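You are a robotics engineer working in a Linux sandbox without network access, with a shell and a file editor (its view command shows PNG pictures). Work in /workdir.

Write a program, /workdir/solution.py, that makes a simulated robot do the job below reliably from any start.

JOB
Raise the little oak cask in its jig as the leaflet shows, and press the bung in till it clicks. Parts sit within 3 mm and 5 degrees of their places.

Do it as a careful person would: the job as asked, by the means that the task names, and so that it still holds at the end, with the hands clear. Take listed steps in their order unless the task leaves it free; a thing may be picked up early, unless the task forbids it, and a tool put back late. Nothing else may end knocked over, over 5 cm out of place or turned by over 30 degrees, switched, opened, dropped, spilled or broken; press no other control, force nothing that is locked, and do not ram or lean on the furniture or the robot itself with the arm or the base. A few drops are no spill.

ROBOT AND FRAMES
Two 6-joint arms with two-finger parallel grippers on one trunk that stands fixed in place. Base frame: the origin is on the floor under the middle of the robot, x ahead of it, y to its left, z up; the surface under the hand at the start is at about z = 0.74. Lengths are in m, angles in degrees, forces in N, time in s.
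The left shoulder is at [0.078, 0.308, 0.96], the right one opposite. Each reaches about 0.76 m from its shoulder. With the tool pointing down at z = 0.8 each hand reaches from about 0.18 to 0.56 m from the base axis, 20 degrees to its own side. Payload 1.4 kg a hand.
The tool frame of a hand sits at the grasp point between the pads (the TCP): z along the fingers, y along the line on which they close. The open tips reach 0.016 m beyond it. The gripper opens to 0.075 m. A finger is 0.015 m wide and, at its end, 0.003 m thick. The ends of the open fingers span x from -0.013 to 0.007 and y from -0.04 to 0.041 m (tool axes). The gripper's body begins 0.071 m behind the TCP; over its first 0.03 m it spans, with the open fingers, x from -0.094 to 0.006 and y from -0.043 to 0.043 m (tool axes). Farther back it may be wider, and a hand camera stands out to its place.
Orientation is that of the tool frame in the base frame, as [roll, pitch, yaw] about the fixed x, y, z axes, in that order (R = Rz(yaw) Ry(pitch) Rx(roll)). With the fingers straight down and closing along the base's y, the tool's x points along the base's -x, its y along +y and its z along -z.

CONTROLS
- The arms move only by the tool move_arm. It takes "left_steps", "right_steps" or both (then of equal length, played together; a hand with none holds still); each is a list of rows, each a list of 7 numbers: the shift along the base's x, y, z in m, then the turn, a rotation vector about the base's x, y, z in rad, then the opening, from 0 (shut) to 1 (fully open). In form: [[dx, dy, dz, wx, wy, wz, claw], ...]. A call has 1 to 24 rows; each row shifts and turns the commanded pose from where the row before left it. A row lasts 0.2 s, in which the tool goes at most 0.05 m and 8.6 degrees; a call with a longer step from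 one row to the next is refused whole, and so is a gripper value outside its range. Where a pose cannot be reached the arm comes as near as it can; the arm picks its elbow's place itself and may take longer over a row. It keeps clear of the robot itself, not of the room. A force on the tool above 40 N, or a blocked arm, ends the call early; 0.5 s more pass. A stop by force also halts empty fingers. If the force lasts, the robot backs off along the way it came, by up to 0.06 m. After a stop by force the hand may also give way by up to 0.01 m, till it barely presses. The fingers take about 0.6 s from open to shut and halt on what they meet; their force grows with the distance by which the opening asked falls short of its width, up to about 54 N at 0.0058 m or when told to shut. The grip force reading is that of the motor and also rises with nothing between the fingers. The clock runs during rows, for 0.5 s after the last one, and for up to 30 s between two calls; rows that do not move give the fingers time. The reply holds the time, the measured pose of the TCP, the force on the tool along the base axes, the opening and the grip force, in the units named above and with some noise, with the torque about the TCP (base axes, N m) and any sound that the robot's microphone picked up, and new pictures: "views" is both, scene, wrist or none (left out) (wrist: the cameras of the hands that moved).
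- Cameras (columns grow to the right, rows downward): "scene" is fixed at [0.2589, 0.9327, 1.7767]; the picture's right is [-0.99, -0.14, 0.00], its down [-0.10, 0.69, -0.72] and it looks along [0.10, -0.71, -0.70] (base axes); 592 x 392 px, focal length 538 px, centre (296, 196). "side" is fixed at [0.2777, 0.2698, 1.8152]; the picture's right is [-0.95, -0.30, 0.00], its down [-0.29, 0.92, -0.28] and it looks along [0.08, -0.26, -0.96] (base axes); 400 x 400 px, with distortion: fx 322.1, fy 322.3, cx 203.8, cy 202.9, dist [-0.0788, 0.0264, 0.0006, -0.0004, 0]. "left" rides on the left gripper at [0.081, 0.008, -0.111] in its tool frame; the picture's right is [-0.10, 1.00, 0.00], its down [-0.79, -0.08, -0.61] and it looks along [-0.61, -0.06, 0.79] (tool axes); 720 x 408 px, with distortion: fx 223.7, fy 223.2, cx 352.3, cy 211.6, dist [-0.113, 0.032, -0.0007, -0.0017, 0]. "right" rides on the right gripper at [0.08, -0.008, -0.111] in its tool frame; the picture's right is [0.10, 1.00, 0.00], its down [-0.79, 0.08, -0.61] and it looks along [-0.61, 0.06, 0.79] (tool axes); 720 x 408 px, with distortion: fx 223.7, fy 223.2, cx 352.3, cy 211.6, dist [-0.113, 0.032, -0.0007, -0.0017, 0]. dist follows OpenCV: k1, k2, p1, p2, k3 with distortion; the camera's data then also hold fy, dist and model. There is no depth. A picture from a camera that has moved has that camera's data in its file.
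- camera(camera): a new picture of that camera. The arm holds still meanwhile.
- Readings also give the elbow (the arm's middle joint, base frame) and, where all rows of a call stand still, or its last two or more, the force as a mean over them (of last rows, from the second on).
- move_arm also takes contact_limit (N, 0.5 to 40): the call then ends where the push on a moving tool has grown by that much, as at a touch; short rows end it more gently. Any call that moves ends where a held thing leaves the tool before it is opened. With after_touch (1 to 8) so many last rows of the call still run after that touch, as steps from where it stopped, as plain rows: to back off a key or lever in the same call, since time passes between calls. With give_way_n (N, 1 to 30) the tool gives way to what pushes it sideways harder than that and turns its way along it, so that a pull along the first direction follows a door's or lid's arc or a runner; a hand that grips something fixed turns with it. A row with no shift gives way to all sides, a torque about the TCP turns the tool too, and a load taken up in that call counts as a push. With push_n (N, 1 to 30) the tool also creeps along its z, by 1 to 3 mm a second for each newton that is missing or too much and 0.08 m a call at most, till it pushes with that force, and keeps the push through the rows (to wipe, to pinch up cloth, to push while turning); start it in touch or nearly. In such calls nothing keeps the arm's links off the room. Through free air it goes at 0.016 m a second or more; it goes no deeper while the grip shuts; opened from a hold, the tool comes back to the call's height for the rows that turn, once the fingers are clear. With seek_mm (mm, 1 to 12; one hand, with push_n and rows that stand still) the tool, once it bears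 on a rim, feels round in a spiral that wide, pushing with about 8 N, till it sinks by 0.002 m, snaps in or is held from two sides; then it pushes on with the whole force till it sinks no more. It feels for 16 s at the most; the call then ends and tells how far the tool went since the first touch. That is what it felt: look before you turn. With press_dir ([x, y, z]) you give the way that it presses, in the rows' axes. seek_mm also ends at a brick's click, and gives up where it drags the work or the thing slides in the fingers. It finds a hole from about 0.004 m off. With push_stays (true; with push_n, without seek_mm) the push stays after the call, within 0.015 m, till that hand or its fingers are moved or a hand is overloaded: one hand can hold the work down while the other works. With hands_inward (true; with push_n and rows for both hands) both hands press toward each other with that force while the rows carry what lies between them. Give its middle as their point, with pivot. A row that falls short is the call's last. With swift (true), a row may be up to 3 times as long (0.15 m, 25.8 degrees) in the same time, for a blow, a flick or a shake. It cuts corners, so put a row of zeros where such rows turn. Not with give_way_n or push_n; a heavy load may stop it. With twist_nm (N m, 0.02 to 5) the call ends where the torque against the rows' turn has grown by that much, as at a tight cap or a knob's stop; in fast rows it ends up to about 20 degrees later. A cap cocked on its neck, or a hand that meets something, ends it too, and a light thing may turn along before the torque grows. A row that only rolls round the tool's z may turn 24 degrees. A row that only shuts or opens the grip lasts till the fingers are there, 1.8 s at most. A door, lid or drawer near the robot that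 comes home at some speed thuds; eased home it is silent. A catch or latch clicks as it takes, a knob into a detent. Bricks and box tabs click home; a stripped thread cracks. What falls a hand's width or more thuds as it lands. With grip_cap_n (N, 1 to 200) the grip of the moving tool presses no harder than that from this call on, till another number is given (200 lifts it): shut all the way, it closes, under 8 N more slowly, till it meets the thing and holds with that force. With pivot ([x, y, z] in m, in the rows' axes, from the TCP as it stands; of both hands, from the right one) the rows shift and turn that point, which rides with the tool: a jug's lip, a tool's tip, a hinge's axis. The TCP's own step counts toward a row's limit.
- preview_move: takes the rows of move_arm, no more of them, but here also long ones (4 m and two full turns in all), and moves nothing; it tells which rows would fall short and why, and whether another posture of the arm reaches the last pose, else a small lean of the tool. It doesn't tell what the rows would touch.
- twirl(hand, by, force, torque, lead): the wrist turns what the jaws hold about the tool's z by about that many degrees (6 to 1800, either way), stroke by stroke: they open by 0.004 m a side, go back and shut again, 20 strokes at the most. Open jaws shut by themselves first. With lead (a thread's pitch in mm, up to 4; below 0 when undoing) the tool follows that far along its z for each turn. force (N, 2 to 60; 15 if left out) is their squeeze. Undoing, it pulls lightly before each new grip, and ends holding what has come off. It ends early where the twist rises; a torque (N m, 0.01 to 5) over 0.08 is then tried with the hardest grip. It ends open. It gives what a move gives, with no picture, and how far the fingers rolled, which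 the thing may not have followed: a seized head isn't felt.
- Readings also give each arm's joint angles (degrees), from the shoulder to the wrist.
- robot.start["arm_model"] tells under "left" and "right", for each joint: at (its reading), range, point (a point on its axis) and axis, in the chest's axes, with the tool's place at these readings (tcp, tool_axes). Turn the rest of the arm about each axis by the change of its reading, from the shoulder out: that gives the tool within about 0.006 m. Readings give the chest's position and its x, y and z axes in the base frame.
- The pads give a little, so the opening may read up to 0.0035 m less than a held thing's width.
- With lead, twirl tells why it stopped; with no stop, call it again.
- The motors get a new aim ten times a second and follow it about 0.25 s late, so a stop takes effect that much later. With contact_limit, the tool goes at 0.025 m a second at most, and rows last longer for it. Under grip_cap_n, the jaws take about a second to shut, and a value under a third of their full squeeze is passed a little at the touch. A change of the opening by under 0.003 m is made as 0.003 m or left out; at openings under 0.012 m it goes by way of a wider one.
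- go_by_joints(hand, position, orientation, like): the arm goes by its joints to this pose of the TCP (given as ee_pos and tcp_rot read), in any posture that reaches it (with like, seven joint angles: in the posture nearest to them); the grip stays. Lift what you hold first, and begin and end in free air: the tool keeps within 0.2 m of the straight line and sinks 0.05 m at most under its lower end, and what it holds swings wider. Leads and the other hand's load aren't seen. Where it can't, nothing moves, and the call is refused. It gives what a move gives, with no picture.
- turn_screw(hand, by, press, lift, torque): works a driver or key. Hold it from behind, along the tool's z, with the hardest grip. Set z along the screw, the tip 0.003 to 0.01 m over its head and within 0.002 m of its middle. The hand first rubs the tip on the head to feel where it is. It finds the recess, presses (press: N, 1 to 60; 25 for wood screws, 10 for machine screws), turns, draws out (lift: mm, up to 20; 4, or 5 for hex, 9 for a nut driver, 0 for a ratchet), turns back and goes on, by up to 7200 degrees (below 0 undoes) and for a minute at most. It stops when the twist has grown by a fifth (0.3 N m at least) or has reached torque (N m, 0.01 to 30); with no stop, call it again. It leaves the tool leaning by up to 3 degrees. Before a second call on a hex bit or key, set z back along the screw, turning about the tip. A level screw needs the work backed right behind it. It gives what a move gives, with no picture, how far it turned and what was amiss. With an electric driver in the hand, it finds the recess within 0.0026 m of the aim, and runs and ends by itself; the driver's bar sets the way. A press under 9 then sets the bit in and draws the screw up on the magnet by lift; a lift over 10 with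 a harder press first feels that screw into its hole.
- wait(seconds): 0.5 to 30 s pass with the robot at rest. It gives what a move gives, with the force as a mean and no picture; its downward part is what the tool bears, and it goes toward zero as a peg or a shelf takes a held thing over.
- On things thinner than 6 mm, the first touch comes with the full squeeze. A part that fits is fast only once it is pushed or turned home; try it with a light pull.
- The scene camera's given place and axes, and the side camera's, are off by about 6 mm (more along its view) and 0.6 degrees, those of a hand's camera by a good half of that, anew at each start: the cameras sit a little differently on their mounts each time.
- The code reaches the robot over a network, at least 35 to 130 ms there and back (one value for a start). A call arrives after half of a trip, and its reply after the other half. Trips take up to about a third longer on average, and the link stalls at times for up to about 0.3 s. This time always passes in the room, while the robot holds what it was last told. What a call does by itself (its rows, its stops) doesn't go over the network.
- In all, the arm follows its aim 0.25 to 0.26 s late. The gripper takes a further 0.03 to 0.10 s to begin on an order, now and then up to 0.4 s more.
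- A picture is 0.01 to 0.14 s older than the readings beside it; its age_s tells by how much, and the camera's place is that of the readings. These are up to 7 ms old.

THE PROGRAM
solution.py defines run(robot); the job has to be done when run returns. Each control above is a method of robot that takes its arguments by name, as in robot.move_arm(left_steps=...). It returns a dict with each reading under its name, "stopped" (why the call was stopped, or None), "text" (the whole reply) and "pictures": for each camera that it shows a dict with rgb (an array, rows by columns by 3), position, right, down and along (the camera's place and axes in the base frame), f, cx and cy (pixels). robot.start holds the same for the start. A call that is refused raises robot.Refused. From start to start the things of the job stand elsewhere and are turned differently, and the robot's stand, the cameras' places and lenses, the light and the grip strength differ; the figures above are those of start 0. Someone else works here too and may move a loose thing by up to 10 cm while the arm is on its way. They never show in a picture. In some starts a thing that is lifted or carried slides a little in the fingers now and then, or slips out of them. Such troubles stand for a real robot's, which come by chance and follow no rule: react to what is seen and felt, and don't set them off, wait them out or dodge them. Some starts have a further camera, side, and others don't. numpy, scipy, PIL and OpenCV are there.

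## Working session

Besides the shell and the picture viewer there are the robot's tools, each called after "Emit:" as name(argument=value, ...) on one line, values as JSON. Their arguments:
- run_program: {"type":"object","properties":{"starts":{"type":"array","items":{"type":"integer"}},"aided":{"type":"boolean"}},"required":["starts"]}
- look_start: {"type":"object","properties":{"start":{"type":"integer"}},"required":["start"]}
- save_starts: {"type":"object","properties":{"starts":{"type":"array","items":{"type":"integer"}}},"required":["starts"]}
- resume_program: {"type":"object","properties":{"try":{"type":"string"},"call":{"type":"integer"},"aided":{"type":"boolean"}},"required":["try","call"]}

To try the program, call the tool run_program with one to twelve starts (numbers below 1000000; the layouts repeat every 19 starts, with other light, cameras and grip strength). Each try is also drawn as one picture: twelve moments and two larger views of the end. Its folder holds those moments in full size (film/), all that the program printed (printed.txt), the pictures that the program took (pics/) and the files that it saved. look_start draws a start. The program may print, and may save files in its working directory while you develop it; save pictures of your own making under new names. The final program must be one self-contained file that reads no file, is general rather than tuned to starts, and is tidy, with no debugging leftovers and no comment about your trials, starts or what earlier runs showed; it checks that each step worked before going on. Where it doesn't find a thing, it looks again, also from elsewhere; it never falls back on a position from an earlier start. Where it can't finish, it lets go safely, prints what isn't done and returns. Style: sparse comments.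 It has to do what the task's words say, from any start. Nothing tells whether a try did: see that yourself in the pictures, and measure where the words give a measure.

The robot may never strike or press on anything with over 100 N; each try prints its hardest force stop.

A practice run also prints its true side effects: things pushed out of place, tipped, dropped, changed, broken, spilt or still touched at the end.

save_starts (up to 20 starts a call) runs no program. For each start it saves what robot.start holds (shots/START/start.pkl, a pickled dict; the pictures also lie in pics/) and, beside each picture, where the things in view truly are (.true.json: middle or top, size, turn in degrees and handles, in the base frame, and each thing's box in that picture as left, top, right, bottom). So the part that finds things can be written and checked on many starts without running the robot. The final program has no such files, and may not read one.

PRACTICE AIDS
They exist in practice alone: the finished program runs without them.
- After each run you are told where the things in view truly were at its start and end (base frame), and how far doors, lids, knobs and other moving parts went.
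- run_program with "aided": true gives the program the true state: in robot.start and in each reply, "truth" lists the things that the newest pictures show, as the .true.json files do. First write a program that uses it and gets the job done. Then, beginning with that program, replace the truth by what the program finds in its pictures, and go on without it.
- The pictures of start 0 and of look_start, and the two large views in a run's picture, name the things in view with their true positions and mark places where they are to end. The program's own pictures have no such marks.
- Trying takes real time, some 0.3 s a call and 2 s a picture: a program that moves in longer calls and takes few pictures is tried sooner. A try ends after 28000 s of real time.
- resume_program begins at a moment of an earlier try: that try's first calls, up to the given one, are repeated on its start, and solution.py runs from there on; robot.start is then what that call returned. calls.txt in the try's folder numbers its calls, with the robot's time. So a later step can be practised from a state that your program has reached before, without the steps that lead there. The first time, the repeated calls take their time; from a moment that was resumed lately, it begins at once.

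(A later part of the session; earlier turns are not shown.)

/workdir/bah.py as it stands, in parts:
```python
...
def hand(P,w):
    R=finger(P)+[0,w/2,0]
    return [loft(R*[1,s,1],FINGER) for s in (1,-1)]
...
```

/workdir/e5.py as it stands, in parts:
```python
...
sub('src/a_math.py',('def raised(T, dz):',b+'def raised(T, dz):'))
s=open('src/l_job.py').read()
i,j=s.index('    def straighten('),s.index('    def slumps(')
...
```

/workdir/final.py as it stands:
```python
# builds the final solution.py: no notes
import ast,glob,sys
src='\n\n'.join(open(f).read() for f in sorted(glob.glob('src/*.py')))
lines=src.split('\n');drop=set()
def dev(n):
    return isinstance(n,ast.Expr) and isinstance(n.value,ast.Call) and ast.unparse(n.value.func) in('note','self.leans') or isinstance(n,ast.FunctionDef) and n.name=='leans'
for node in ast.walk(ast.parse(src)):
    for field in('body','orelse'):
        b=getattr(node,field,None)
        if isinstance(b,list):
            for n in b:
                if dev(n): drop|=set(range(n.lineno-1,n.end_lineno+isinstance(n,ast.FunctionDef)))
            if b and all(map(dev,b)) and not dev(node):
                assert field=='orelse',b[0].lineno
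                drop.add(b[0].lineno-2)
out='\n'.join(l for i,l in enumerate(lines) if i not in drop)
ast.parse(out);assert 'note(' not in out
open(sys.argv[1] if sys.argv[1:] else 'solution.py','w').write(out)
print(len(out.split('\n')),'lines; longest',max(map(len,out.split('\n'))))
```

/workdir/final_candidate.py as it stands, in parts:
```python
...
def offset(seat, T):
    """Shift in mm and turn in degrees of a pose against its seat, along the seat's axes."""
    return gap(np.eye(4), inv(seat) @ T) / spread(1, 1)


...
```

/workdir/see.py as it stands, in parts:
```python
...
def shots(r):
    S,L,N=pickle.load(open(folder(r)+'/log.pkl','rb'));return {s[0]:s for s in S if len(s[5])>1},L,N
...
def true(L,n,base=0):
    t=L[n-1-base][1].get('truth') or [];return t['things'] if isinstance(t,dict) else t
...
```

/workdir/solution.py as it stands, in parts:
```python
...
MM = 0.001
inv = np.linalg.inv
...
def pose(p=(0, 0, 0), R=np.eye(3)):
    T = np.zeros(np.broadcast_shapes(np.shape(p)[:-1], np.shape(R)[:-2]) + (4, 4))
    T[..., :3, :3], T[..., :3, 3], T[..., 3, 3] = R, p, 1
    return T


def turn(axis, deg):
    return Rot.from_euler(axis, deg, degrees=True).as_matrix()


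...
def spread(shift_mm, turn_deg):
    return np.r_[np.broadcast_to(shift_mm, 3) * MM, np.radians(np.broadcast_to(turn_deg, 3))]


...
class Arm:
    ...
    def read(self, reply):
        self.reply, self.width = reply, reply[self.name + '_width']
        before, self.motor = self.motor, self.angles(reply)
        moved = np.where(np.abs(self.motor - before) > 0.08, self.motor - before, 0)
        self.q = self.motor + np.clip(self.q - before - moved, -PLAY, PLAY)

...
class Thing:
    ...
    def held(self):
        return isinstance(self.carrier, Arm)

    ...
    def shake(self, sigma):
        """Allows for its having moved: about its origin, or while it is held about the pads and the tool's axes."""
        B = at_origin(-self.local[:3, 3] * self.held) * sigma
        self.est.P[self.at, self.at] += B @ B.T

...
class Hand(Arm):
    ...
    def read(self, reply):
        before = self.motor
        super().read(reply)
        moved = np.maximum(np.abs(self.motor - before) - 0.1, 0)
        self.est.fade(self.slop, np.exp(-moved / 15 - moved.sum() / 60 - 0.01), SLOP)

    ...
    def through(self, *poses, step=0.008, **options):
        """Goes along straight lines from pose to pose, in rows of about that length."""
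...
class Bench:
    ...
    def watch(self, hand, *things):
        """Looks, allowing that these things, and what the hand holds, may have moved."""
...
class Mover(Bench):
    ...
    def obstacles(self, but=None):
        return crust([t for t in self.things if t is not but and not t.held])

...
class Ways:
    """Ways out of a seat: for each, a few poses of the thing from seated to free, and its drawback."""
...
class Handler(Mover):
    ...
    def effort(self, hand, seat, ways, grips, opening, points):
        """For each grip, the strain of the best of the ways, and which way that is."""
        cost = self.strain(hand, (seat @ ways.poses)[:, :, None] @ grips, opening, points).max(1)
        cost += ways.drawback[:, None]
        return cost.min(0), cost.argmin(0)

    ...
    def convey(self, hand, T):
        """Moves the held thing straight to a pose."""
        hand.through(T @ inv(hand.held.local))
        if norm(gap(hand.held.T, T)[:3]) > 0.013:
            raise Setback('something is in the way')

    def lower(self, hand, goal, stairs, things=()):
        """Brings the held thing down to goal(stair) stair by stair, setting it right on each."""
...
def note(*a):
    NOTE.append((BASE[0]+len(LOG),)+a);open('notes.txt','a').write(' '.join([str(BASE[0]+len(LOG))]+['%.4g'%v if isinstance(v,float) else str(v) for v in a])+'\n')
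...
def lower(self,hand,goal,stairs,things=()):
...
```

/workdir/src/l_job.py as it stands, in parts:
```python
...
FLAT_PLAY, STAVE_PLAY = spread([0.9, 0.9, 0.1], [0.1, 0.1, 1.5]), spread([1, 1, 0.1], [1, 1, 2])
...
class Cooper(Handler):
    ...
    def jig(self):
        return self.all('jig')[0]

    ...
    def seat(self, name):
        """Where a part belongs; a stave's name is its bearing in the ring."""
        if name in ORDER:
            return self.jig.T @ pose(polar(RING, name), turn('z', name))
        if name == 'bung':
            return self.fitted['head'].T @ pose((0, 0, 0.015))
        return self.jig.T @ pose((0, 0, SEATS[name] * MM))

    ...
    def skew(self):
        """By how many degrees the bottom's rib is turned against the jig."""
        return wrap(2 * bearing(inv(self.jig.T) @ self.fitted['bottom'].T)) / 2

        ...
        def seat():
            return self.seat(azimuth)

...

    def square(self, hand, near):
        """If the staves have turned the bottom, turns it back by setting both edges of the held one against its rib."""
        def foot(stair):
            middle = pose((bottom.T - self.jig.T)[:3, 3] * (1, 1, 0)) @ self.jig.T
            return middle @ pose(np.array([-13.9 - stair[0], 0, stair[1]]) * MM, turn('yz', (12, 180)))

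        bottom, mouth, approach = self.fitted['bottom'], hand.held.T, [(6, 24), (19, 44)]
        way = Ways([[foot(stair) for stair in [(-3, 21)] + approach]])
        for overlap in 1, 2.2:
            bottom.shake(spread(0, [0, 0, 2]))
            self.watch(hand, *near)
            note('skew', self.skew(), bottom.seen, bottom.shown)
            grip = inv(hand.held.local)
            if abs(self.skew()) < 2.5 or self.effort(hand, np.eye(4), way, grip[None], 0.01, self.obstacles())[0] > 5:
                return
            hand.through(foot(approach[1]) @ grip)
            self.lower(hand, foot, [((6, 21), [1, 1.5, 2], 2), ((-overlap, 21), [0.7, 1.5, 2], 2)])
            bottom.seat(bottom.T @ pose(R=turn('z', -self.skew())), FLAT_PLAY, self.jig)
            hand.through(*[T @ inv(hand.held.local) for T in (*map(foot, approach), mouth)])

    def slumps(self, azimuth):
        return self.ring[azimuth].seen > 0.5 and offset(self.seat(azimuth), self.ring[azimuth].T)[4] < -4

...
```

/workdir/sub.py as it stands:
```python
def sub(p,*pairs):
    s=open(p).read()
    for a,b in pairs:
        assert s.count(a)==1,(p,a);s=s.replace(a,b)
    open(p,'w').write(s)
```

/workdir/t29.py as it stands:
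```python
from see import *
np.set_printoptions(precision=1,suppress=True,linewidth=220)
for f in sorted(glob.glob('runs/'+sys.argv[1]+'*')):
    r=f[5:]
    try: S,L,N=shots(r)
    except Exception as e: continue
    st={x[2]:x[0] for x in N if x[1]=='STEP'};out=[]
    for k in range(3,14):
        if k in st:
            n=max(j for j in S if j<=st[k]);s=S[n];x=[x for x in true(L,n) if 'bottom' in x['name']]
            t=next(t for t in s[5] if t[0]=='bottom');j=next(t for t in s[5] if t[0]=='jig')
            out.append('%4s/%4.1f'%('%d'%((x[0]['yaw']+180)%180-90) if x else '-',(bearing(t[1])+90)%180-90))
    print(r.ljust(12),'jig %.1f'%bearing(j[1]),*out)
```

Emit:
run_program(starts=[100,103,104,106,107,108,109,133], aided=true)

```text
start 100: the program ran to its end; ended at 920 s after 522 calls; force stops 0; side effects: none; picture: runs/048_start100/film.png
truly, at the start (base frame, m): small hoop middle [0.415, 0.14, 0.748], turned -97.0 degrees; large hoop middle [0.408, -0.242, 0.747], turned -90.0 degrees; large hoop middle [0.381, 0.295, 0.747], turned -98.0 degrees; small hoop middle [0.376, -0.389, 0.748], turned -92.0 degrees; cask bottom middle [0.393, 0.021, 0.757], turned -87.0 degrees; oak stave middle [0.508, 0.092, 0.818], turned -90.0 degrees; oak stave middle [0.508, 0.148, 0.818], turned -90.0 degrees; oak stave middle [0.508, 0.204, 0.818], turned -90.0 degrees; oak stave middle [0.508, 0.26, 0.818], turned -90.0 degrees; oak stave middle [0.508, 0.316, 0.818], turned -90.0 degrees; oak stave middle [0.508, -0.192, 0.818], turned -90.0 degrees; oak stave middle [0.508, -0.248, 0.818], turned -90.0 degrees; oak stave middle [0.508, -0.304, 0.818], turned -90.0 degrees; oak stave middle [0.508, -0.36, 0.818], turned -90.0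 degrees; cask head middle [0.369, -0.108, 0.754], turned -90.0 degrees; bung middle [0.481, -0.413, 0.754], turned -107.0 degrees
truly, at the end (base frame, m): small hoop middle [0.541, -0.05, 0.764], turned -79.0 degrees; large hoop middle [0.408, -0.242, 0.747], turned -90.0 degrees; large hoop middle [0.542, -0.05, 0.798], turned -150.0 degrees; small hoop middle [0.376, -0.389, 0.748], turned -92.0 degrees; cask bottom middle [0.542, -0.05, 0.769], turned -91.0 degrees; oak stave middle [0.567, -0.005, 0.826], turned 151.0 degrees; oak stave middle [0.508, 0.148, 0.818], turned -90.0 degrees; oak stave middle [0.534, -0.102, 0.826], turned -9.0 degrees; oak stave middle [0.503, -0.082, 0.826], turned -51.0 degrees; oak stave middle [0.588, -0.032, 0.826], turned 111.0 degrees; oak stave middle [0.532, 0.0, 0.826], turned -168.0 degrees; oak stave middle [0.508, -0.248, 0.818], turned -90.0 degrees; oak stave middle [0.568, -0.093, 0.826], turned 31.0 degrees; oak stave middle [0.589, -0.066, 0.826], turned 71.0 degrees; cask head middle [0.369, -0.108, 0.754], turned -90.0 degrees; bung middle [0.481, -0.413, 0.754], turned -107.0 degrees

start 103: the program ran to its end; ended at 904 s after 497 calls; force stops 0; side effects: none; picture: runs/048_start103/film.png
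truly, at the start (base frame, m): small hoop middle [0.398, 0.167, 0.748], turned -97.0 degrees; large hoop middle [0.394, -0.239, 0.747], turned -94.0 degrees; large hoop middle [0.395, 0.339, 0.747], turned -96.0 degrees; small hoop middle [0.404, -0.379, 0.748], turned -89.0 degrees; cask bottom middle [0.436, 0.021, 0.757], turned -85.0 degrees; oak stave middle [0.508, 0.092, 0.818], turned -90.0 degrees; oak stave middle [0.508, 0.148, 0.818], turned -90.0 degrees; oak stave middle [0.508, 0.204, 0.818], turned -90.0 degrees; oak stave middle [0.508, 0.26, 0.818], turned -90.0 degrees; oak stave middle [0.508, 0.316, 0.818], turned -90.0 degrees; oak stave middle [0.508, -0.192, 0.818], turned -90.0 degrees; oak stave middle [0.508, -0.248, 0.818], turned -90.0 degrees; oak stave middle [0.508, -0.304, 0.818], turned -90.0 degrees; oak stave middle [0.508, -0.36, 0.818], turned -90.0 degrees; cask head middle [0.396, -0.101, 0.754], turned -82.0 degrees; bung middle [0.521, -0.479, 0.754], turned -76.0 degrees
truly, at the end (base frame, m): small hoop middle [0.542, -0.05, 0.764], turned -155.0 degrees; large hoop middle [0.394, -0.239, 0.747], turned -94.0 degrees; large hoop middle [0.542, -0.05, 0.799], turned -159.0 degrees; small hoop middle [0.404, -0.379, 0.748], turned -89.0 degrees; cask bottom middle [0.542, -0.05, 0.769], turned -91.0 degrees; oak stave middle [0.567, -0.006, 0.826], turned 150.0 degrees; oak stave middle [0.508, 0.148, 0.818], turned -90.0 degrees; oak stave middle [0.534, -0.101, 0.826], turned -9.0 degrees; oak stave middle [0.504, -0.084, 0.826], turned -49.0 degrees; oak stave middle [0.589, -0.033, 0.826], turned 110.0 degrees; oak stave middle [0.534, 0.0, 0.826], turned -171.0 degrees; oak stave middle [0.508, -0.248, 0.818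], turned -90.0 degrees; oak stave middle [0.568, -0.094, 0.826], turned 31.0 degrees; oak stave middle [0.589, -0.067, 0.826], turned 70.0 degrees; cask head middle [0.396, -0.101, 0.754], turned -82.0 degrees; bung middle [0.521, -0.479, 0.754], turned -76.0 degrees

start 104: the program ran to its end; ended at 966 s after 553 calls; force stops 0; side effects: none; picture: runs/048_start104/film.png
truly, at the start (base frame, m): small hoop middle [0.423, 0.141, 0.748], turned -84.0 degrees; large hoop middle [0.41, -0.257, 0.747], turned -89.0 degrees; large hoop middle [0.403, 0.316, 0.747], turned -108.0 degrees; small hoop middle [0.378, -0.44, 0.748], turned -85.0 degrees; cask bottom middle [0.373, 0.02, 0.757], turned -89.0 degrees; oak stave middle [0.508, 0.092, 0.818], turned -90.0 degrees; oak stave middle [0.508, 0.148, 0.818], turned -90.0 degrees; oak stave middle [0.508, 0.204, 0.818], turned -90.0 degrees; oak stave middle [0.508, 0.26, 0.818], turned -90.0 degrees; oak stave middle [0.508, 0.316, 0.818], turned -90.0 degrees; oak stave middle [0.508, -0.192, 0.818], turned -90.0 degrees; oak stave middle [0.508, -0.248, 0.818], turned -90.0 degrees; oak stave middle [0.508, -0.304, 0.818], turned -90.0 degrees; oak stave middle [0.508, -0.36, 0.818], turned -90.0 degrees; cask head middle [0.424, -0.121, 0.754], turned -90.0 degrees; bung middle [0.49, -0.464, 0.754], turned -100.0 degrees
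truly, at the end (base frame, m): small hoop middle [0.542, -0.051, 0.764], turned -132.0 degrees; large hoop middle [0.41, -0.257, 0.747], turned -89.0 degrees; large hoop middle [0.541, -0.05, 0.799], turned -159.0 degrees; small hoop middle [0.378, -0.44, 0.748], turned -85.0 degrees; cask bottom middle [0.541, -0.05, 0.77], turned -91.0 degrees; oak stave middle [0.566, -0.005, 0.826], turned 151.0 degrees; oak stave middle [0.507, 0.148, 0.818], turned -90.0 degrees; oak stave middle [0.536, -0.101, 0.826], turned -7.0 degrees; oak stave middle [0.502, -0.084, 0.826], turned -49.0 degrees; oak stave middle [0.589, -0.031, 0.826], turned 112.0 degrees; oak stave middle [0.532, 0.0, 0.826], turned -169.0 degrees; oak stave middle [0.508, -0.248, 0.818], turned -90.0 degrees; oak stave middle [0.57, -0.092, 0.826], turned 33.0 degrees; oak stave middle [0.591, -0.065, 0.826], turned 72.0 degrees; cask head middle [0.424, -0.121, 0.754], turned -90.0 degrees; bung middle [0.49, -0.464, 0.754], turned -100.0 degrees
Setback with the stave at 20 degrees: something is in the way.
Setback with the stave at 260 degrees: stopped in row 8 (left hand): the held thing left the tool; the commanded pose is now the measured one.

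start 106: the program ran to its end; ended at 923 s after 533 calls; force stops 0; side effects: none; picture: runs/048_start106/film.png
truly, at the start (base frame, m): small hoop middle [0.369, 0.142, 0.748], turned -88.0 degrees; large hoop middle [0.41, -0.251, 0.747], turned -97.0 degrees; large hoop middle [0.397, 0.298, 0.747], turned -88.0 degrees; small hoop middle [0.409, -0.425, 0.748], turned -109.0 degrees; cask bottom middle [0.429, 0.014, 0.757], turned -99.0 degrees; oak stave middle [0.508, 0.092, 0.818], turned -90.0 degrees; oak stave middle [0.508, 0.148, 0.818], turned -90.0 degrees; oak stave middle [0.508, 0.204, 0.818], turned -90.0 degrees; oak stave middle [0.508, 0.26, 0.818], turned -90.0 degrees; oak stave middle [0.508, 0.316, 0.818], turned -90.0 degrees; oak stave middle [0.508, -0.192, 0.818], turned -90.0 degrees; oak stave middle [0.508, -0.248, 0.818], turned -90.0 degrees; oak stave middle [0.508, -0.304, 0.818], turned -90.0 degrees; oak stave middle [0.508, -0.36, 0.818], turned -90.0 degrees; cask head middle [0.391, -0.11, 0.754], turned -93.0 degrees; bung middle [0.563, -0.369, 0.754], turned -70.0 degrees
truly, at the end (base frame, m): small hoop middle [0.541, -0.05, 0.764], turned -79.0 degrees; large hoop middle [0.41, -0.251, 0.747], turned -97.0 degrees; large hoop middle [0.542, -0.05, 0.799], turned -150.0 degrees; small hoop middle [0.409, -0.425, 0.748], turned -109.0 degrees; cask bottom middle [0.541, -0.05, 0.769], turned -93.0 degrees; oak stave middle [0.508, 0.092, 0.818], turned -90.0 degrees; oak stave middle [0.501, -0.082, 0.826], turned -51.0 degrees; oak stave middle [0.535, -0.101, 0.826], turned -8.0 degrees; oak stave middle [0.568, -0.006, 0.826], turned 149.0 degrees; oak stave middle [0.59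, -0.033, 0.826], turned 110.0 degrees; oak stave middle [0.534, 0.0, 0.826], turned -170.0 degrees; oak stave middle [0.508, -0.248, 0.818], turned -90.0 degrees; oak stave middle [0.568, -0.094, 0.826], turned 31.0 degrees; oak stave middle [0.59, -0.067, 0.826], turned 70.0 degrees; cask head middle [0.391, -0.11, 0.754], turned -93.0 degrees; bung middle [0.563, -0.369, 0.754], turned -70.0 degrees

start 107: the program ran to its end; ended at 907 s after 539 calls; force stops 0; side effects: none; picture: runs/048_start107/film.png
truly, at the start (base frame, m): small hoop middle [0.426, 0.154, 0.748], turned -91.0 degrees; large hoop middle [0.395, -0.259, 0.747], turned -88.0 degrees; large hoop middle [0.385, 0.292, 0.747], turned -100.0 degrees; small hoop middle [0.383, -0.414, 0.748], turned -79.0 degrees; cask bottom middle [0.409, 0.015, 0.757], turned -67.0 degrees; oak stave middle [0.508, 0.092, 0.818], turned -90.0 degrees; oak stave middle [0.508, 0.148, 0.818], turned -90.0 degrees; oak stave middle [0.508, 0.204, 0.818], turned -90.0 degrees; oak stave middle [0.508, 0.26, 0.818], turned -90.0 degrees; oak stave middle [0.508, 0.316, 0.818], turned -90.0 degrees; oak stave middle [0.508, -0.192, 0.818], turned -90.0 degrees; oak stave middle [0.508, -0.248, 0.818], turned -90.0 degrees; oak stave middle [0.508, -0.304, 0.818], turned -90.0 degrees; oak stave middle [0.508, -0.36, 0.818], turned -90.0 degrees; cask head middle [0.383, -0.122, 0.754], turned -90.0 degrees; bung middle [0.595, -0.442, 0.754], turned -89.0 degrees
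truly, at the end (base frame, m): small hoop middle [0.541, -0.05, 0.764], turned -131.0 degrees; large hoop middle [0.541, -0.051, 0.799], turned -51.0 degrees; large hoop middle [0.385, 0.292, 0.747], turned -100.0 degrees; small hoop middle [0.383, -0.414, 0.748], turned -79.0 degrees; cask bottom middle [0.542, -0.05, 0.769], turned -90.0 degrees; oak stave middle [0.508, 0.092, 0.818], turned -90.0 degrees; oak stave middle [0.536, -0.101, 0.826], turned -7.0 degrees; oak stave middle [0.503, -0.083, 0.826], turned -49.0 degrees; oak stave middle [0.566, -0.006, 0.826], turned 151.0 degrees; oak stave middle [0.589, -0.031, 0.826], turned 111.0 degrees; oak stave middle [0.532, -0.001, 0.826], turned -169.0 degrees; oak stave middle [0.508, -0.248, 0.818], turned -90.0 degrees; oak stave middle [0.569, -0.094, 0.826], turned 33.0 degrees; oak stave middle [0.59, -0.066, 0.826], turned 72.0 degrees; cask head middle [0.383, -0.122, 0.754], turned -90.0 degrees; bung middle [0.595, -0.442, 0.754], turned -89.0 degrees

start 108: the program ran to its end; ended at 886 s after 516 calls; force stops 0; side effects: none; picture: runs/048_start108/film.png
truly, at the start (base frame, m): small hoop middle [0.393, 0.171, 0.748], turned -95.0 degrees; large hoop middle [0.406, -0.252, 0.747], turned -97.0 degrees; large hoop middle [0.388, 0.315, 0.747], turned -79.0 degrees; small hoop middle [0.411, -0.451, 0.748], turned -111.0 degrees; cask bottom middle [0.424, 0.036, 0.757], turned -115.0 degrees; oak stave middle [0.508, 0.092, 0.818], turned -90.0 degrees; oak stave middle [0.508, 0.148, 0.818], turned -90.0 degrees; oak stave middle [0.508, 0.204, 0.818], turned -90.0 degrees; oak stave middle [0.508, 0.26, 0.818], turned -90.0 degrees; oak stave middle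 [0.508, 0.316, 0.818], turned -90.0 degrees; oak stave middle [0.508, -0.192, 0.818], turned -90.0 degrees; oak stave middle [0.508, -0.248, 0.818], turned -90.0 degrees; oak stave middle [0.508, -0.304, 0.818], turned -90.0 degrees; oak stave middle [0.508, -0.36, 0.818], turned -90.0 degrees; cask head middle [0.378, -0.108, 0.754], turned -84.0 degrees; bung middle [0.541, -0.464, 0.754], turned -92.0 degrees
truly, at the end (base frame, m): small hoop middle [0.541, -0.05, 0.764], turned -138.0 degrees; large hoop middle [0.406, -0.252, 0.747], turned -97.0 degrees; large hoop middle [0.541, -0.05, 0.799], turned -127.0 degrees; small hoop middle [0.411, -0.451, 0.748], turned -111.0 degrees; cask bottom middle [0.542, -0.05, 0.769], turned -91.0 degrees; oak stave middle [0.508, 0.092, 0.818], turned -90.0 degrees; oak stave middle [0.501, -0.08, 0.826], turned -50.0 degrees; oak stave middle [0.536, -0.101, 0.826], turned -7.0 degrees; oak stave middle [0.566, -0.005, 0.826], turned 151.0 degrees; oak stave middle [0.589, -0.031, 0.826], turned 112.0 degrees; oak stave middle [0.532, -0.001, 0.826], turned -168.0 degrees; oak stave middle [0.508, -0.248, 0.818], turned -90.0 degrees; oak stave middle [0.569, -0.093, 0.826], turned 33.0 degrees; oak stave middle [0.59, -0.066, 0.826], turned 73.0 degrees; cask head middle [0.378, -0.108, 0.754], turned -84.0 degrees; bung middle [0.541, -0.464, 0.754], turned -92.0 degrees

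start 109: the program ran to its end; ended at 953 s after 519 calls; force stops 0; side effects: none; picture: runs/048_start109/film.png
truly, at the start (base frame, m): small hoop middle [0.39, 0.143, 0.748], turned -78.0 degrees; large hoop middle [0.395, -0.261, 0.747], turned -94.0 degrees; large hoop middle [0.387, 0.342, 0.747], turned -92.0 degrees; small hoop middle [0.417, -0.431, 0.748], turned -101.0 degrees; cask bottom middle [0.383, 0.019, 0.757], turned -89.0 degrees; oak stave middle [0.508, 0.092, 0.818], turned -90.0 degrees; oak stave middle [0.508, 0.148, 0.818], turned -90.0 degrees; oak stave middle [0.508, 0.204, 0.818], turned -90.0 degrees; oak stave middle [0.508, 0.26, 0.818], turned -90.0 degrees; oak stave middle [0.508, 0.316, 0.818], turned -90.0 degrees; oak stave middle [0.508, -0.192, 0.818], turned -90.0 degrees; oak stave middle [0.508, -0.248, 0.818], turned -90.0 degrees; oak stave middle [0.508, -0.304, 0.818], turned -90.0 degrees; oak stave middle [0.508, -0.36, 0.818], turned -90.0 degrees; cask head middle [0.386, -0.094, 0.754], turned -91.0 degrees; bung middle [0.516, -0.446, 0.754], turned -115.0 degrees
truly, at the end (base frame, m): small hoop middle [0.541, -0.05, 0.764], turned -65.0 degrees; large hoop middle [0.395, -0.261, 0.747], turned -94.0 degrees; large hoop middle [0.542, -0.05, 0.799], turned -151.0 degrees; small hoop middle [0.417, -0.431, 0.748], turned -101.0 degrees; cask bottom middle [0.542, -0.05, 0.769], turned -90.0 degrees; oak stave middle [0.508, 0.092, 0.818], turned -90.0 degrees; oak stave middle [0.503, -0.084, 0.826], turned -49.0 degrees; oak stave middle [0.535, -0.101, 0.826], turned -9.0 degrees; oak stave middle [0.567, -0.006, 0.826], turned 151.0 degrees; oak stave middle [0.59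, -0.033, 0.826], turned 110.0 degrees; oak stave middle [0.508, -0.192, 0.818], turned -90.0 degrees; oak stave middle [0.532, 0.0, 0.826], turned -168.0 degrees; oak stave middle [0.568, -0.094, 0.826], turned 31.0 degrees; oak stave middle [0.59, -0.067, 0.826], turned 71.0 degrees; cask head middle [0.386, -0.094, 0.754], turned -91.0 degrees; bung middle [0.516, -0.446, 0.754], turned -115.0 degrees

start 133: the program ran to its end; ended at 944 s after 534 calls; force stops 0; side effects: none; picture: runs/048_start133/film.png
truly, at the start (base frame, m): small hoop middle [0.384, 0.156, 0.748], turned -76.0 degrees; large hoop middle [0.415, -0.259, 0.747], turned -96.0 degrees; large hoop middle [0.423, 0.306, 0.747], turned -89.0 degrees; small hoop middle [0.386, -0.436, 0.748], turned -91.0 degrees; cask bottom middle [0.376, 0.026, 0.757], turned -98.0 degrees; oak stave middle [0.508, 0.092, 0.818], turned -90.0 degrees; oak stave middle [0.508, 0.148, 0.818], turned -90.0 degrees; oak stave middle [0.508, 0.204, 0.818], turned -90.0 degrees; oak stave middle [0.508, 0.26, 0.818], turned -90.0 degrees; oak stave middle [0.508, 0.316, 0.818], turned -90.0 degrees; oak stave middle [0.508, -0.192, 0.818], turned -90.0 degrees; oak stave middle [0.508, -0.248, 0.818], turned -90.0 degrees; oak stave middle [0.508, -0.304, 0.818], turned -90.0 degrees; oak stave middle [0.508, -0.36, 0.818], turned -90.0 degrees; cask head middle [0.413, -0.118, 0.754], turned -84.0 degrees; bung middle [0.482, -0.475, 0.754], turned -58.0 degrees
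truly, at the end (base frame, m): small hoop middle [0.541, -0.05, 0.764], turned -64.0 degrees; large hoop middle [0.415, -0.259, 0.747], turned -96.0 degrees; large hoop middle [0.541, -0.05, 0.799], turned -138.0 degrees; small hoop middle [0.386, -0.436, 0.748], turned -91.0 degrees; cask bottom middle [0.541, -0.05, 0.77], turned -91.0 degrees; oak stave middle [0.566, -0.005, 0.826], turned 151.0 degrees; oak stave middle [0.508, 0.148, 0.818], turned -90.0 degrees; oak stave middle [0.536, -0.101, 0.826], turned -7.0 degrees; oak stave middle [0.505, -0.086, 0.826], turned -46.0 degrees; oak stave middle [0.589, -0.031, 0.826], turned 112.0 degrees; oak stave middle [0.508, -0.192, 0.818], turned -90.0 degrees; oak stave middle [0.531, 0.0, 0.826], turned -169.0 degrees; oak stave middle [0.57, -0.093, 0.826], turned 32.0 degrees; oak stave middle [0.59, -0.065, 0.826], turned 72.0 degrees; cask head middle [0.413, -0.118, 0.754], turned -84.0 degrees; bung middle [0.482, -0.475, 0.754], turned -58.0 degrees
```

```bash
cd /workdir && export OMP_NUM_THREADS=1; python3 t29.py 048 | cut -c1-220; for d in runs/048_start*; do echo $d; awk '/STEP 10 /,0' $d/notes.txt | grep -E " skew |stair \(|setback|floor|let go" | cut -c1-130; done; for s in 100 104 133; do grep -E "desync|recall" runs/048_start$s/notes.txt | cut -c1-130; done
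```

```text
048_start100 jig -0.3    4/ 3.9    4/ 4.0    5/ 4.7    5/ 7.6    5/ 4.6    4/ 2.8    4/ 1.8    4/ 3.8   -1/-0.7
048_start103 jig -0.5   -6/-7.1   -6/-6.7   -6/-6.4   -5/-6.3   -5/-5.9   -6/-6.8   -6/-7.5   -6/-6.8   -1/-1.1
048_start104 jig -0.1    8/ 7.1    8/ 7.5    9/ 8.6    9/10.3    9/ 6.6    7/ 6.6    5/ 5.1    5/ 5.8   -1/-0.8
048_start106 jig -0.2   -6/-6.0   -6/-6.1   -6/-7.3   -6/-5.5   -7/-7.4   -8/-7.8   -8/-7.8   -8/-7.1   -3/-2.3
048_start107 jig 0.1    6/ 6.0    6/ 5.8    6/ 5.8    6/ 5.9    6/ 5.5    6/ 5.4    5/ 4.5    6/ 6.2    0/ 0.4
048_start108 jig 0.4    6/ 6.5    6/ 6.5    6/ 6.1    5/ 5.2    5/ 5.5    5/ 5.5    5/ 5.0    6/ 4.8   -1/-1.9
048_start109 jig -0.1   -6/-5.9   -6/-5.3   -5/-5.3   -6/-6.3   -6/-6.0   -9/-9.8   -9/-10.1  -10/-9.9    0/ 0.5
048_start133 jig 0.2    7/ 7.0    7/ 7.2    7/ 7.2    8/ 8.9    8/ 7.7   11/ 9.1   10/ 8.1   10/10.1   -1/-0.8
runs/048_start100
469 skew 3.924 0.8838 56
472 stair (6, 21) [ 0.3 -0.2 -0.6 -0.  -0.2  0.1] 0.7958
485 stair (-1, 21) [0.8 1.8 0.1 0.3 1.  0.2] 0.8785
487 skew -1.323 0.9723 63
518 floor [-0.1  1.1] [-0.1 -0.2  0. ] [ 0.4  0.5 -4. ] -1.461
522 let go stave 0.9804 103 [-0.7 -0.2  0.   0.5  0.1 -2.6]
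runs/048_start103
450 skew -6.389 0.9289 86
455 stair (6, 21) [-0.4  1.   0.2  0.2  0.1 -0.4] 0.705
472 stair (-1, 21) [-1.7  1.4  2.9 -0.3  0.4  1.3] 0.8114
474 skew -0.9777 0.9985 93
493 floor [0.  1.1] [0.3 0.1 0. ] [ 0.3 -0.4 -4. ] -1.289
497 let go stave 0.9081 107 [ 0.  -0.1  0.   0.   0.1 -0.6]
runs/048_start104
484 skew 5.786 0.998 78
497 stair (6, 21) [-0.4  0.5  0.2  0.4 -0.2  1. ] 0.8864
514 stair (-1, 21) [ 0.7  1.7  1.9  0.8  1.  -0.8] 0.8134
517 skew -0.6587 0.9979 76
549 floor [-0.7  1.1] [-0.7  0.  -0.3] [ 2.5  0.6 -3.3] -1.129
553 let go stave 0.9506 90 [ 0.3 -0.4  0.   0.4  1.3  0.2]
runs/048_start106
455 skew -7.659 0.9962 59
458 stair (6, 21) [-0.3 -0.9 -1.3 -0.  -0.1  0.2] 0.8844
475 stair (-1, 21) [ 1.5 -0.3 -0.4  0.   1.  -1.1] 0.8857
478 skew -5.212 0.9907 62
485 stair (6, 21) [-0.1 -0.3  0.9 -0.   0.2 -0.7] 0.8677
502 stair (-2.2, 21) [ 1.5 -1.1  0.  -0.2  1.6 -2. ] 0.9064
529 floor [0.1 1.1] [ 0.3 -0.1 -0. ] [-0.2  0.  -3.8] -0.8001
533 let go stave 0.968 94 [ 0.1 -0.8 -0.   1.1  0.5 -3. ]
runs/048_start107
480 skew 6.212 0.9962 84
490 stair (6, 21) [ 0.1 -0.3  0.2  0.6 -0.   0.9] 0.8191
500 stair (-1, 21) [ 0.1 -0.6  0.3  0.5  1.1  0.6] 0.8249
503 skew 0.5742 0.9593 89
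535 floor [-0.1  1.1] [-0.3 -0.  -0. ] [ 0.6  0.6 -4. ] -0.5129
539 let go stave 0.9672 104 [-0.2 -0.   0.   0.1  0.1 -0.8]
runs/048_start108
449 skew 4.8 0.998 76
456 stair (6, 21) [-0.2  1.   0.8  0.4 -0.1  0. ] 0.8253
473 stair (-1, 21) [ 0.6 -0.1  0.7  0.3  1.2 -0.4] 0.8792
476 skew -0.8484 0.9981 84
512 floor [-0.7  1.1] [-0.2 -0.2 -0. ] [ 1.4  1.6 -4.3] -1.224
516 let go stave 0.9629 94 [ 0.2 -0.8 -0.   1.5  0.1 -1.5]
runs/048_start109
441 skew -10.46 0.9033 66
446 stair (6, 21) [-0.4 -0.1 -1.1  0.  -0.1  0.5] 0.7683
463 stair (-1, 21) [ 1.6 -0.4 -0.4  0.3  0.9  0.5] 0.8069
466 skew -3.126 0.9893 64
469 stair (6, 21) [ 0.1 -1.2 -0.6 -0.2  0.1  0.4] 0.8016
486 stair (-2.2, 21) [0.  0.3 0.7 0.2 1.2 1.2] 0.8401
515 floor [0.1 1.1] [ 0.1 -0.2  0. ] [ 0.5 -0.4 -4. ] -0.8
519 let go stave 0.964 126 [ 0.7 -0.4 -0.   0.3 -0.  -0.9]
runs/048_start133
471 skew 10.19 0.9543 82
478 stair (6, 21) [-0.   0.6 -0.4  0.2  0.   0.1] 0.8739
495 stair (-1, 21) [ 3.3 -0.3 -3.4  0.   0.9 -0.5] 0.8267
498 skew 0.6026 0.9949 81
530 floor [-0.3  1.1] [-1.2  0.5 -0.2] [ 1.9  0.3 -4.3] -0.4987
534 let go stave 0.9072 92 [ 0.4  0.4  0.  -0.6  0.3  1.2]
224 desync [ 1.5  1.4 -4.3 -0.4  0.2 -0.1]
225 recall [ 0.   0.5  0.4 -0.7  0.1 -0. ] [0 1 1 1 0 0] [ 1.4  1.2 -3.9 -0.  -0.1  0. ]
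226 recall [ 0.   0.4 -0.7  0.8 -0.1  0.1] [1 1 1 1 1 1] [-0.2  0.4 -0.9 -0.   0.2 -0. ]
253 recall [ 0.1  0.4 -1.6  1.2  0.2 -0. ] [0 1 1 1 1 1] [ 0.2 -0.2  0.  -0.2  0.1 -0.1]
257 recall [ 0.1 -0.6  0.5 -0.4  0.   0. ] [0 0 1 1 0 0] [-0.1 -0.  -0.4 -0.   0.   0. ]
259 recall [ 0.   0.1 -0.6  0.8  0.1  0.1] [1 1 1 1 1 1] [ 0.3 -0.5  0.8  0.  -0.1 -0.1]
329 desync [ 1.8 -0.1 -4.2 -0.2  0.5 -0. ]
330 recall [ 0.1  1.  -1.2  0.6  0.   0.1] [0 1 1 1 0 0] [ 1.5  0.2 -2.  -0.1  0.2 -0. ]
331 recall [ 0.   0.2 -0.2  0.2  0.1 -0. ] [1 1 1 1 1 1] [-0.1 -0.  -0.6 -0.1  0.1  0. ]
360 recall [-0.   0.5 -0.8  0.2 -0.1  0. ] [0 1 1 1 0 0] [ 0.4  0.1 -1.1 -0.   0.1  0. ]
363 recall [-0.1 -0.2  0.  -0.2 -0.2 -0.2] [1 1 1 1 1 1] [0. 0. 0. 0. 0. 0.]
365 recall [-0.1 -0.  -0.2  0.  -0.1  0.2] [0 1 1 1 0 1] [0. 0. 0. 0. 0. 0.]
230 desync [ 1.9  2.  -3.9 -0.4  0.3 -0.1]
231 recall [-0.   1.2 -1.4  0.7  0.  -0.1] [0 1 1 1 0 0] [ 1.4  1.6 -2.6 -0.2  0.1 -0.1]
232 recall [-0.1  0.5 -1.   0.8 -0.4 -0.1] [1 1 1 1 1 1] [ 0.3  0.2 -1.6  0.   0.3  0.1]
258 recall [-0.  -0.2 -0.3 -0.2 -0.   0. ] [0 1 1 1 0 0] [ 0.2  0.1  0.5  0.1 -0.1  0. ]
260 recall [-0.  -0.4  0.7 -0.4  0.2  0.2] [1 1 1 1 1 1] [-0.7  0.3 -0.4 -0.1  0.   0. ]
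262 recall [ 0.   0.2 -0.4  0.3  0.1  0.1] [0 1 1 1 0 0] [ 0.2 -0.3  0.   0.   0.  -0. ]
317 desync [ 1.9 -0.1 -3.1 -0.1  0.4  0.1]
318 recall [-0.1  0.9 -0.9  0.6 -0.  -0. ] [0 1 1 1 0 0] [ 1.3  0.2 -1.6 -0.1  0.2  0. ]
319 recall [ 0.   0.5 -0.6  0.4  0.1 -0.3] [1 1 1 1 1 1] [ 0.4 -0.2 -1.6 -0.3  0.1  0.2]
347 recall [ 0.  -0.  -0.5  0.4 -0.   0. ] [0 0 1 1 0 0] [-0.1 -0.1  0.1 -0.   0.   0. ]
350 recall [-0.2 -0.3  0.4 -0.4 -0.3  0.1] [1 1 1 1 1 1] [0. 0. 0. 0. 0. 0.]
352 recall [ 0.  -0.4  0.5 -0.4 -0.1 -0.1] [0 1 1 1 0 0] [0. 0. 0. 0. 0. 0.]
216 desync [ 2.8  0.4 -1.5 -0.4  0.2 -0.2]
217 recall [-0.   1.2 -1.8  1.   0.  -0.1] [0 1 1 1 0 0] [ 2.3  0.9 -1.  -0.2  0.2 -0.1]
218 recall [-0.2  0.4 -0.9  0.6 -0.3 -0.3] [1 1 1 1 1 1] [ 1.2 -0.5 -0.6  0.   0.2  0.1]
259 recall [ 0.  -0.3  0.2 -0.6  0.   0. ] [0 0 1 1 0 0] [ 0.2  0.2 -0.2  0.  -0.1  0. ]
261 recall [-0.1  0.3 -1.   0.6  0.2 -0.3] [1 1 1 1 1 1] [ 0.6 -1.3  0.7 -0.1  0.  -0.1]
263 recall [ 0.2 -0.2  0.1  0.2  0.   0.1] [0 1 1 1 0 1] [-0.1  0.1  0.3  0.  -0.  -0. ]
316 desync [ 3.   0.8  0.2 -0.2  0.4 -0.1]
317 recall [ 0.   1.4 -2.1  1.3  0.   0. ] [0 1 1 1 0 0] [ 2.7  0.9  0.  -0.1  0.3 -0. ]
318 recall [ 0.1  0.2 -0.3  0.3  0.3  0.1] [1 1 1 1 1 1] [-0.   0.1 -0.3 -0.2 -0.  -0.1]
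358 recall [ 0.  -0.5  0.7 -0.7 -0.   0. ] [0 0 1 1 0 0] [ 0.1  0.1 -0.4  0.  -0.1 -0. ]
361 recall [-0.1 -0.3  0.2 -0.2 -0.1  0.1] [1 1 1 1 1 1] [0. 0. 0. 0. 0. 0.]
363 recall [-0.  -0.4  0.3 -0.2 -0.  -0.2] [0 1 1 1 0 0] [0. 0. 0. 0. 0. 0.]
```

```bash
cd /workdir && export OMP_NUM_THREADS=1; python3 - <<'EOF'
from see import *
np.set_printoptions(precision=1,suppress=True,linewidth=220)
for r,n0 in ('048_start104',484),('048_start133',471),('048_start108',449):
    S,L,N=shots(r);print(r)
    for n in sorted(S):
        if n>=n0:
            x=[x for x in true(L,n) if 'bottom' in x['name']];s=S[n];b=next(t for t in s[5] if t[0]=='bottom');j=next(t for t in s[5] if t[0]=='jig');h=[t for t in s[5] if t[4]]
            print(' ',n,x and (np.array(x[0]['centre'])*1000,x[0]['size'],x[0]['yaw']),offset(j[1],b[1]),h and offset(j[1],h[0][1])[:3])
EOF
```

```text
048_start104
  484 (array([542., -50., 769.]), [0.084, 0.084, 0.034], -85.0) [ 0.6  0.5 -3.8  1.2 -1.2  5.8] [-36.  -16.6  57.9]
  487 (array([542., -50., 769.]), [0.084, 0.084, 0.034], -85.0) [ 0.5  0.5 -3.7  1.2 -1.2  5.9] [-16.4  -0.3  23.3]
  495 (array([542., -50., 769.]), [0.084, 0.084, 0.034], -85.0) [ 0.5  0.5 -3.7  1.2 -1.2  6. ] [-18.6   0.2  21.1]
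  497 (array([542., -50., 769.]), [0.084, 0.084, 0.034], -85.0) [ 0.4  0.5 -3.7  1.2 -1.2  6. ] [-19.1  -0.1  21.2]
  498 (array([542., -50., 769.]), [0.084, 0.084, 0.034], -85.0) [ 0.4  0.5 -3.7  1.2 -1.2  6.1] [-18.9  -0.4  21.4]
  506 (array([543., -49., 770.]), [0.084, 0.084, 0.034], -92.0) [ 0.4  0.5 -3.7  1.2 -1.2  6.1] [-11.    2.2  22.7]
  514 (array([542., -50., 769.]), [0.084, 0.084, 0.034], -91.0) [ 0.4  0.5 -3.7  1.2 -1.2  6.1] [-13.6  -1.2  22.7]
  517 (array([542., -50., 769.]), [0.084, 0.084, 0.034], -91.0) [ 0.7  0.7 -3.7  1.3 -1.1 -0.6] [-36.5 -15.4  57.3]
  519 (array([542., -50., 769.]), [0.084, 0.084, 0.034], -91.0) [ 0.7  0.8 -3.7  1.3 -1.1 -0.4] [-39.6 -25.6  22.4]
  527 (array([542., -50., 769.]), [0.084, 0.084, 0.034], -91.0) [ 0.6  0.8 -3.7  1.3 -1.1 -0.4] [-35.6 -30.4  21.1]
  535 (array([542., -50., 769.]), [0.084, 0.084, 0.034], -91.0) [ 0.7  0.8 -3.7  1.3 -1.1 -0.3] [-36.2 -29.6  20.4]
  536 (array([542., -50., 769.]), [0.084, 0.084, 0.034], -91.0) [ 0.7  0.8 -3.8  1.3 -1.1 -0.3] [-36.  -29.7  20.6]
  540 (array([542., -50., 769.]), [0.084, 0.084, 0.034], -91.0) [ 0.7  0.8 -3.8  1.3 -1.  -0.2] [-37.  -29.6  11.2]
  541 (array([542., -50., 769.]), [0.084, 0.084, 0.034], -91.0) [ 0.7  0.8 -3.8  1.3 -1.  -0.2] [-37.1 -29.7  11.3]
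  549 (array([541., -50., 770.]), [0.084, 0.084, 0.034], -91.0) [ 2.5  0.6 -3.3  3.1 -5.9 -0.4] [-34.5 -30.8   6.3]
  553 (array([541., -50., 770.]), [0.084, 0.084, 0.034], -91.0) [ 2.7  0.3 -3.7  2.9 -5.6 -0.6] []
048_start133
  471 (array([541., -50., 769.]), [0.084, 0.084, 0.034], -80.0) [-0.2  0.4 -4.   0.   0.1 10.2] [-38.2 -17.1  54.8]
  474 (array([541., -50., 769.]), [0.084, 0.084, 0.034], -80.0) [-0.3  0.4 -4.   0.   0.1 10.3] [-21.2  -0.2  19.9]
  476 (array([541., -50., 769.]), [0.084, 0.084, 0.034], -80.0) [-0.3  0.4 -4.   0.   0.1 10.3] [-18.7   0.5  20.7]
  478 (array([541., -50., 769.]), [0.084, 0.084, 0.034], -80.0) [-0.3  0.4 -4.   0.   0.1 10.3] [-20.1  -0.1  20.6]
  479 (array([541., -50., 769.]), [0.084, 0.084, 0.034], -80.0) [-0.4  0.4 -4.   0.   0.1 10.3] [-19.9  -0.3  20.7]
  487 (array([541., -50., 769.]), [0.084, 0.084, 0.034], -86.0) [-0.3  0.4 -4.   0.   0.1 10.3] [-14.5   2.1  21.8]
  495 (array([541., -50., 769.]), [0.084, 0.084, 0.034], -90.0) [-0.3  0.5 -4.   0.   0.1 10.3] [-15.8   0.8  17. ]
  498 (array([541., -50., 769.]), [0.084, 0.084, 0.034], -90.0) [-0.1  0.7 -4.  -0.   0.1  0.6] [-38.6 -15.1  54.3]
  500 (array([541., -50., 769.]), [0.084, 0.084, 0.034], -90.0) [-0.1  0.8 -4.  -0.   0.1  0.1] [-35.6 -25.3  22.4]
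  508 (array([541., -50., 769.]), [0.084, 0.084, 0.034], -90.0) [-0.3  1.  -4.  -0.   0.  -0.2] [-36.5 -31.1  22.4]
  516 (array([541., -50., 769.]), [0.084, 0.084, 0.034], -90.0) [-0.2  0.9 -4.  -0.   0.  -0.2] [-34.7 -28.7  21.3]
  521 (array([541., -50., 769.]), [0.084, 0.084, 0.034], -90.0) [-0.1  0.9 -4.  -0.   0.   0. ] [-36.4 -31.7  20.1]
  522 (array([541., -50., 769.]), [0.084, 0.084, 0.034], -90.0) [-0.1  0.9 -4.  -0.  -0.  -0.1] [-36.1 -31.9  20.2]
  527 (array([541., -50., 770.]), [0.084, 0.084, 0.034], -91.0) [ 1.7  0.5 -4.1  2.4 -4.1 -0.6] [-35.6 -31.   13. ]
  528 (array([541., -50., 770.]), [0.084, 0.084, 0.034], -91.0) [ 1.8  0.2 -4.3  2.2 -3.9 -0.9] [-35.5 -31.   13. ]
  530 (array([541., -50., 770.]), [0.084, 0.084, 0.034], -91.0) [ 1.9  0.3 -4.3  2.1 -3.7 -0.6] [-35.2 -31.3   6.6]
  534 (array([541., -50., 770.]), [0.084, 0.084, 0.034], -91.0) [ 1.9  0.1 -4.4  1.9 -3.4 -0.9] []
048_start108
  449 (array([541., -51., 769.]), [0.084, 0.084, 0.034], -84.0) [   0.9   -0.6   -4.4    2.8   -3.3 -175.2] [-38.5 -19.1  60. ]
  452 (array([541., -51., 769.]), [0.084, 0.084, 0.034], -84.0) [   0.6   -0.5   -4.3    2.8   -3.3 -174.9] [-17.8  -0.4  23.8]
  456 (array([541., -51., 769.]), [0.084, 0.084, 0.034], -84.0) [   0.5   -0.4   -4.2    2.7   -3.3 -174.8] [-19.4  -1.4  21.8]
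  457 (array([541., -51., 769.]), [0.084, 0.084, 0.034], -84.0) [   0.4   -0.4   -4.2    2.7   -3.3 -174.7] [-19.4  -1.5  21.8]
  465 (array([542., -50., 769.]), [0.084, 0.084, 0.034], -91.0) [   0.4   -0.4   -4.2    2.7   -3.3 -174.8] [-12.8   1.   21.9]
  473 (array([542., -50., 769.]), [0.084, 0.084, 0.034], -91.0) [   0.5   -0.4   -4.2    2.7   -3.3 -174.8] [-13.1  -0.3  21.6]
  476 (array([542., -50., 769.]), [0.084, 0.084, 0.034], -91.0) [  1.1   0.1  -4.2  -2.9   3.3 179.1] [-40.5 -17.9  56.8]
  478 (array([542., -50., 769.]), [0.084, 0.084, 0.034], -91.0) [  1.4   0.3  -4.2  -2.8   3.3 178.1] [-35.7 -26.4  25.3]
  486 (array([542., -50., 769.]), [0.084, 0.084, 0.034], -91.0) [  1.5   0.6  -4.3  -2.7   3.3 177.8] [-38.1 -27.5  15. ]
  494 (array([542., -50., 769.]), [0.084, 0.084, 0.034], -91.0) [  1.4   0.8  -4.3  -2.7   3.2 177.8] [-36.7 -26.3  19. ]
  498 (array([542., -50., 769.]), [0.084, 0.084, 0.034], -91.0) [  1.5   1.   -4.3  -2.7   3.2 177.8] [-35.7 -29.3  23.1]
  499 (array([542., -50., 769.]), [0.084, 0.084, 0.034], -91.0) [  1.5   1.1  -4.3  -2.6   3.2 177.9] [-35.8 -29.1  23.1]
  503 (array([542., -50., 769.]), [0.084, 0.084, 0.034], -91.0) [  1.4   1.3  -4.3  -2.6   3.2 177.9] [-36.6 -29.5  12.2]
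  504 (array([542., -50., 769.]), [0.084, 0.084, 0.034], -91.0) [  1.4   1.3  -4.3  -2.6   3.2 177.9] [-36.6 -29.5  12.2]
  512 (array([542., -50., 769.]), [0.084, 0.084, 0.034], -91.0) [  1.4   1.6  -4.3  -2.6   3.2 177.7] [-36.9 -28.4   4.4]
  516 (array([542., -50., 769.]), [0.084, 0.084, 0.034], -91.0) [  1.4   1.5  -4.3  -2.5   3.2 177.6] []
```

```bash
cd /workdir && python3 - <<'EOF'
from sub import sub
s=open('src/l_job.py').read()
i,j=s.index('    def square('),s.index('    def slumps(')
s=s[:i]+'''    def square(self, hand, near):
        """If the staves have turned the bottom, turns it back by setting both edges of the held one against its rib."""
        def foot(stair):
            middle, (back, up) = pose((bottom.T - self.jig.T)[:3, 3] * (1, 1, 0)) @ self.jig.T, stair
            return middle @ pose(np.array([-13.9 - back, 0, up]) * MM, turn('yz', (12, 180)))

        bottom, mouth, approach = self.fitted['bottom'], hand.held.T, [(6, 24), (19, 44)]
        way = Ways([[foot(stair) for stair in [(-3, 22)] + approach]])
        for overlap in 1.1, 2.2:
            bottom.shake(spread(0, [0, 0, 2]))
            self.watch(hand, *near)
            note('skew', self.skew(), bottom.seen, bottom.shown)
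            cost = self.effort(hand, np.eye(4), way, inv(hand.held.local)[None], hand.width, self.obstacles())[0]
            if abs(self.skew()) < 2.5 or cost == np.inf:
                return
            self.convey(hand, foot(approach[1]))
            self.lower(hand, foot, [((6, 22), [1, 1.5, 2], 2), ((-overlap, 22), [0.7, 1.5, 2], 2)])
            bottom.seat(bottom.T @ pose(R=turn('z', -self.skew())), FLAT_PLAY, self.jig)
            hand.through(*[T @ inv(hand.held.local) for T in (*map(foot, approach), mouth)])

'''+s[j:]
open('src/l_job.py','w').write(s)
EOF
cp -r src src_old17; python3 final.py && cp solution.py final_v4.py && wc solution.py && awk 'length>120' solution.py; grep -n "note(" solution.py; python3 -m pyflakes solution.py 2>&1 | head; diff final_v3.py final_v4.py | grep -c '^[<>]'; python3 -c "import solution"; grep -n -A22 "def overhangs" solution.py
```

```text
2152 lines; longest 120
  2151  13229 104269 solution.py
python3.13: No module named pyflakes
85
2046:    def overhangs(self, hand, thing, name):
2047-        """Whether a part that has left the fingers near the cask hangs or leans on the staves."""
2048-        if name not in ('chest hoop', 'top hoop', 'head') or norm((thing.T - self.jig.T)[:2, 3]) > 0.13:
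2049-            return False
2050-        (x, y), fell = (thing.home - self.jig.T)[:2, 3], thing.T
2051-        sides = spins(*np.degrees(np.arctan2(y, x)) + np.arange(-60, 61, 20))
2052-        guesses = [self.jig.T @ side @ pose((out * MM, 0, up * MM), turn('y', tilt)) @ pose((0, 0, -0.007))
2053-                   for side, (out, up, tilt) in product(sides, OVERHANGS[name[-4:]])]
2054-        for turn_by in 0, 30:
2055-            thing.put(self.seat(name), np.zeros(6))
2056-            self.view(hand, apply(self.jig.T @ sides[3], (0.04, 0, 0.09)), 0.28, 58, turn_by)
2057-            self.choose(hand, self.look(hand), thing, spread(4, [6, 6, 0]), guesses)
2058-            off = norm((thing.T - self.seat(name))[:2, 3]) > 0.008 or slant(self.jig.T, thing.T) > 12
2059-            if thing.seen > 0.7 and thing.shown > 110 and off:
2060-                return True
2061-        thing.put(fell, spread(5, 5))
2062-        return False
2063-
2064-    def landed(self, thing, name):
2065-        """Whether a part that has left the fingers above its seat has fallen into it."""
2066-        seat = self.seat(name)
2067-        if thing.kind in FALLEN or norm((thing.T - seat)[:2, 3]) > 0.025:
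2068-            return False
```

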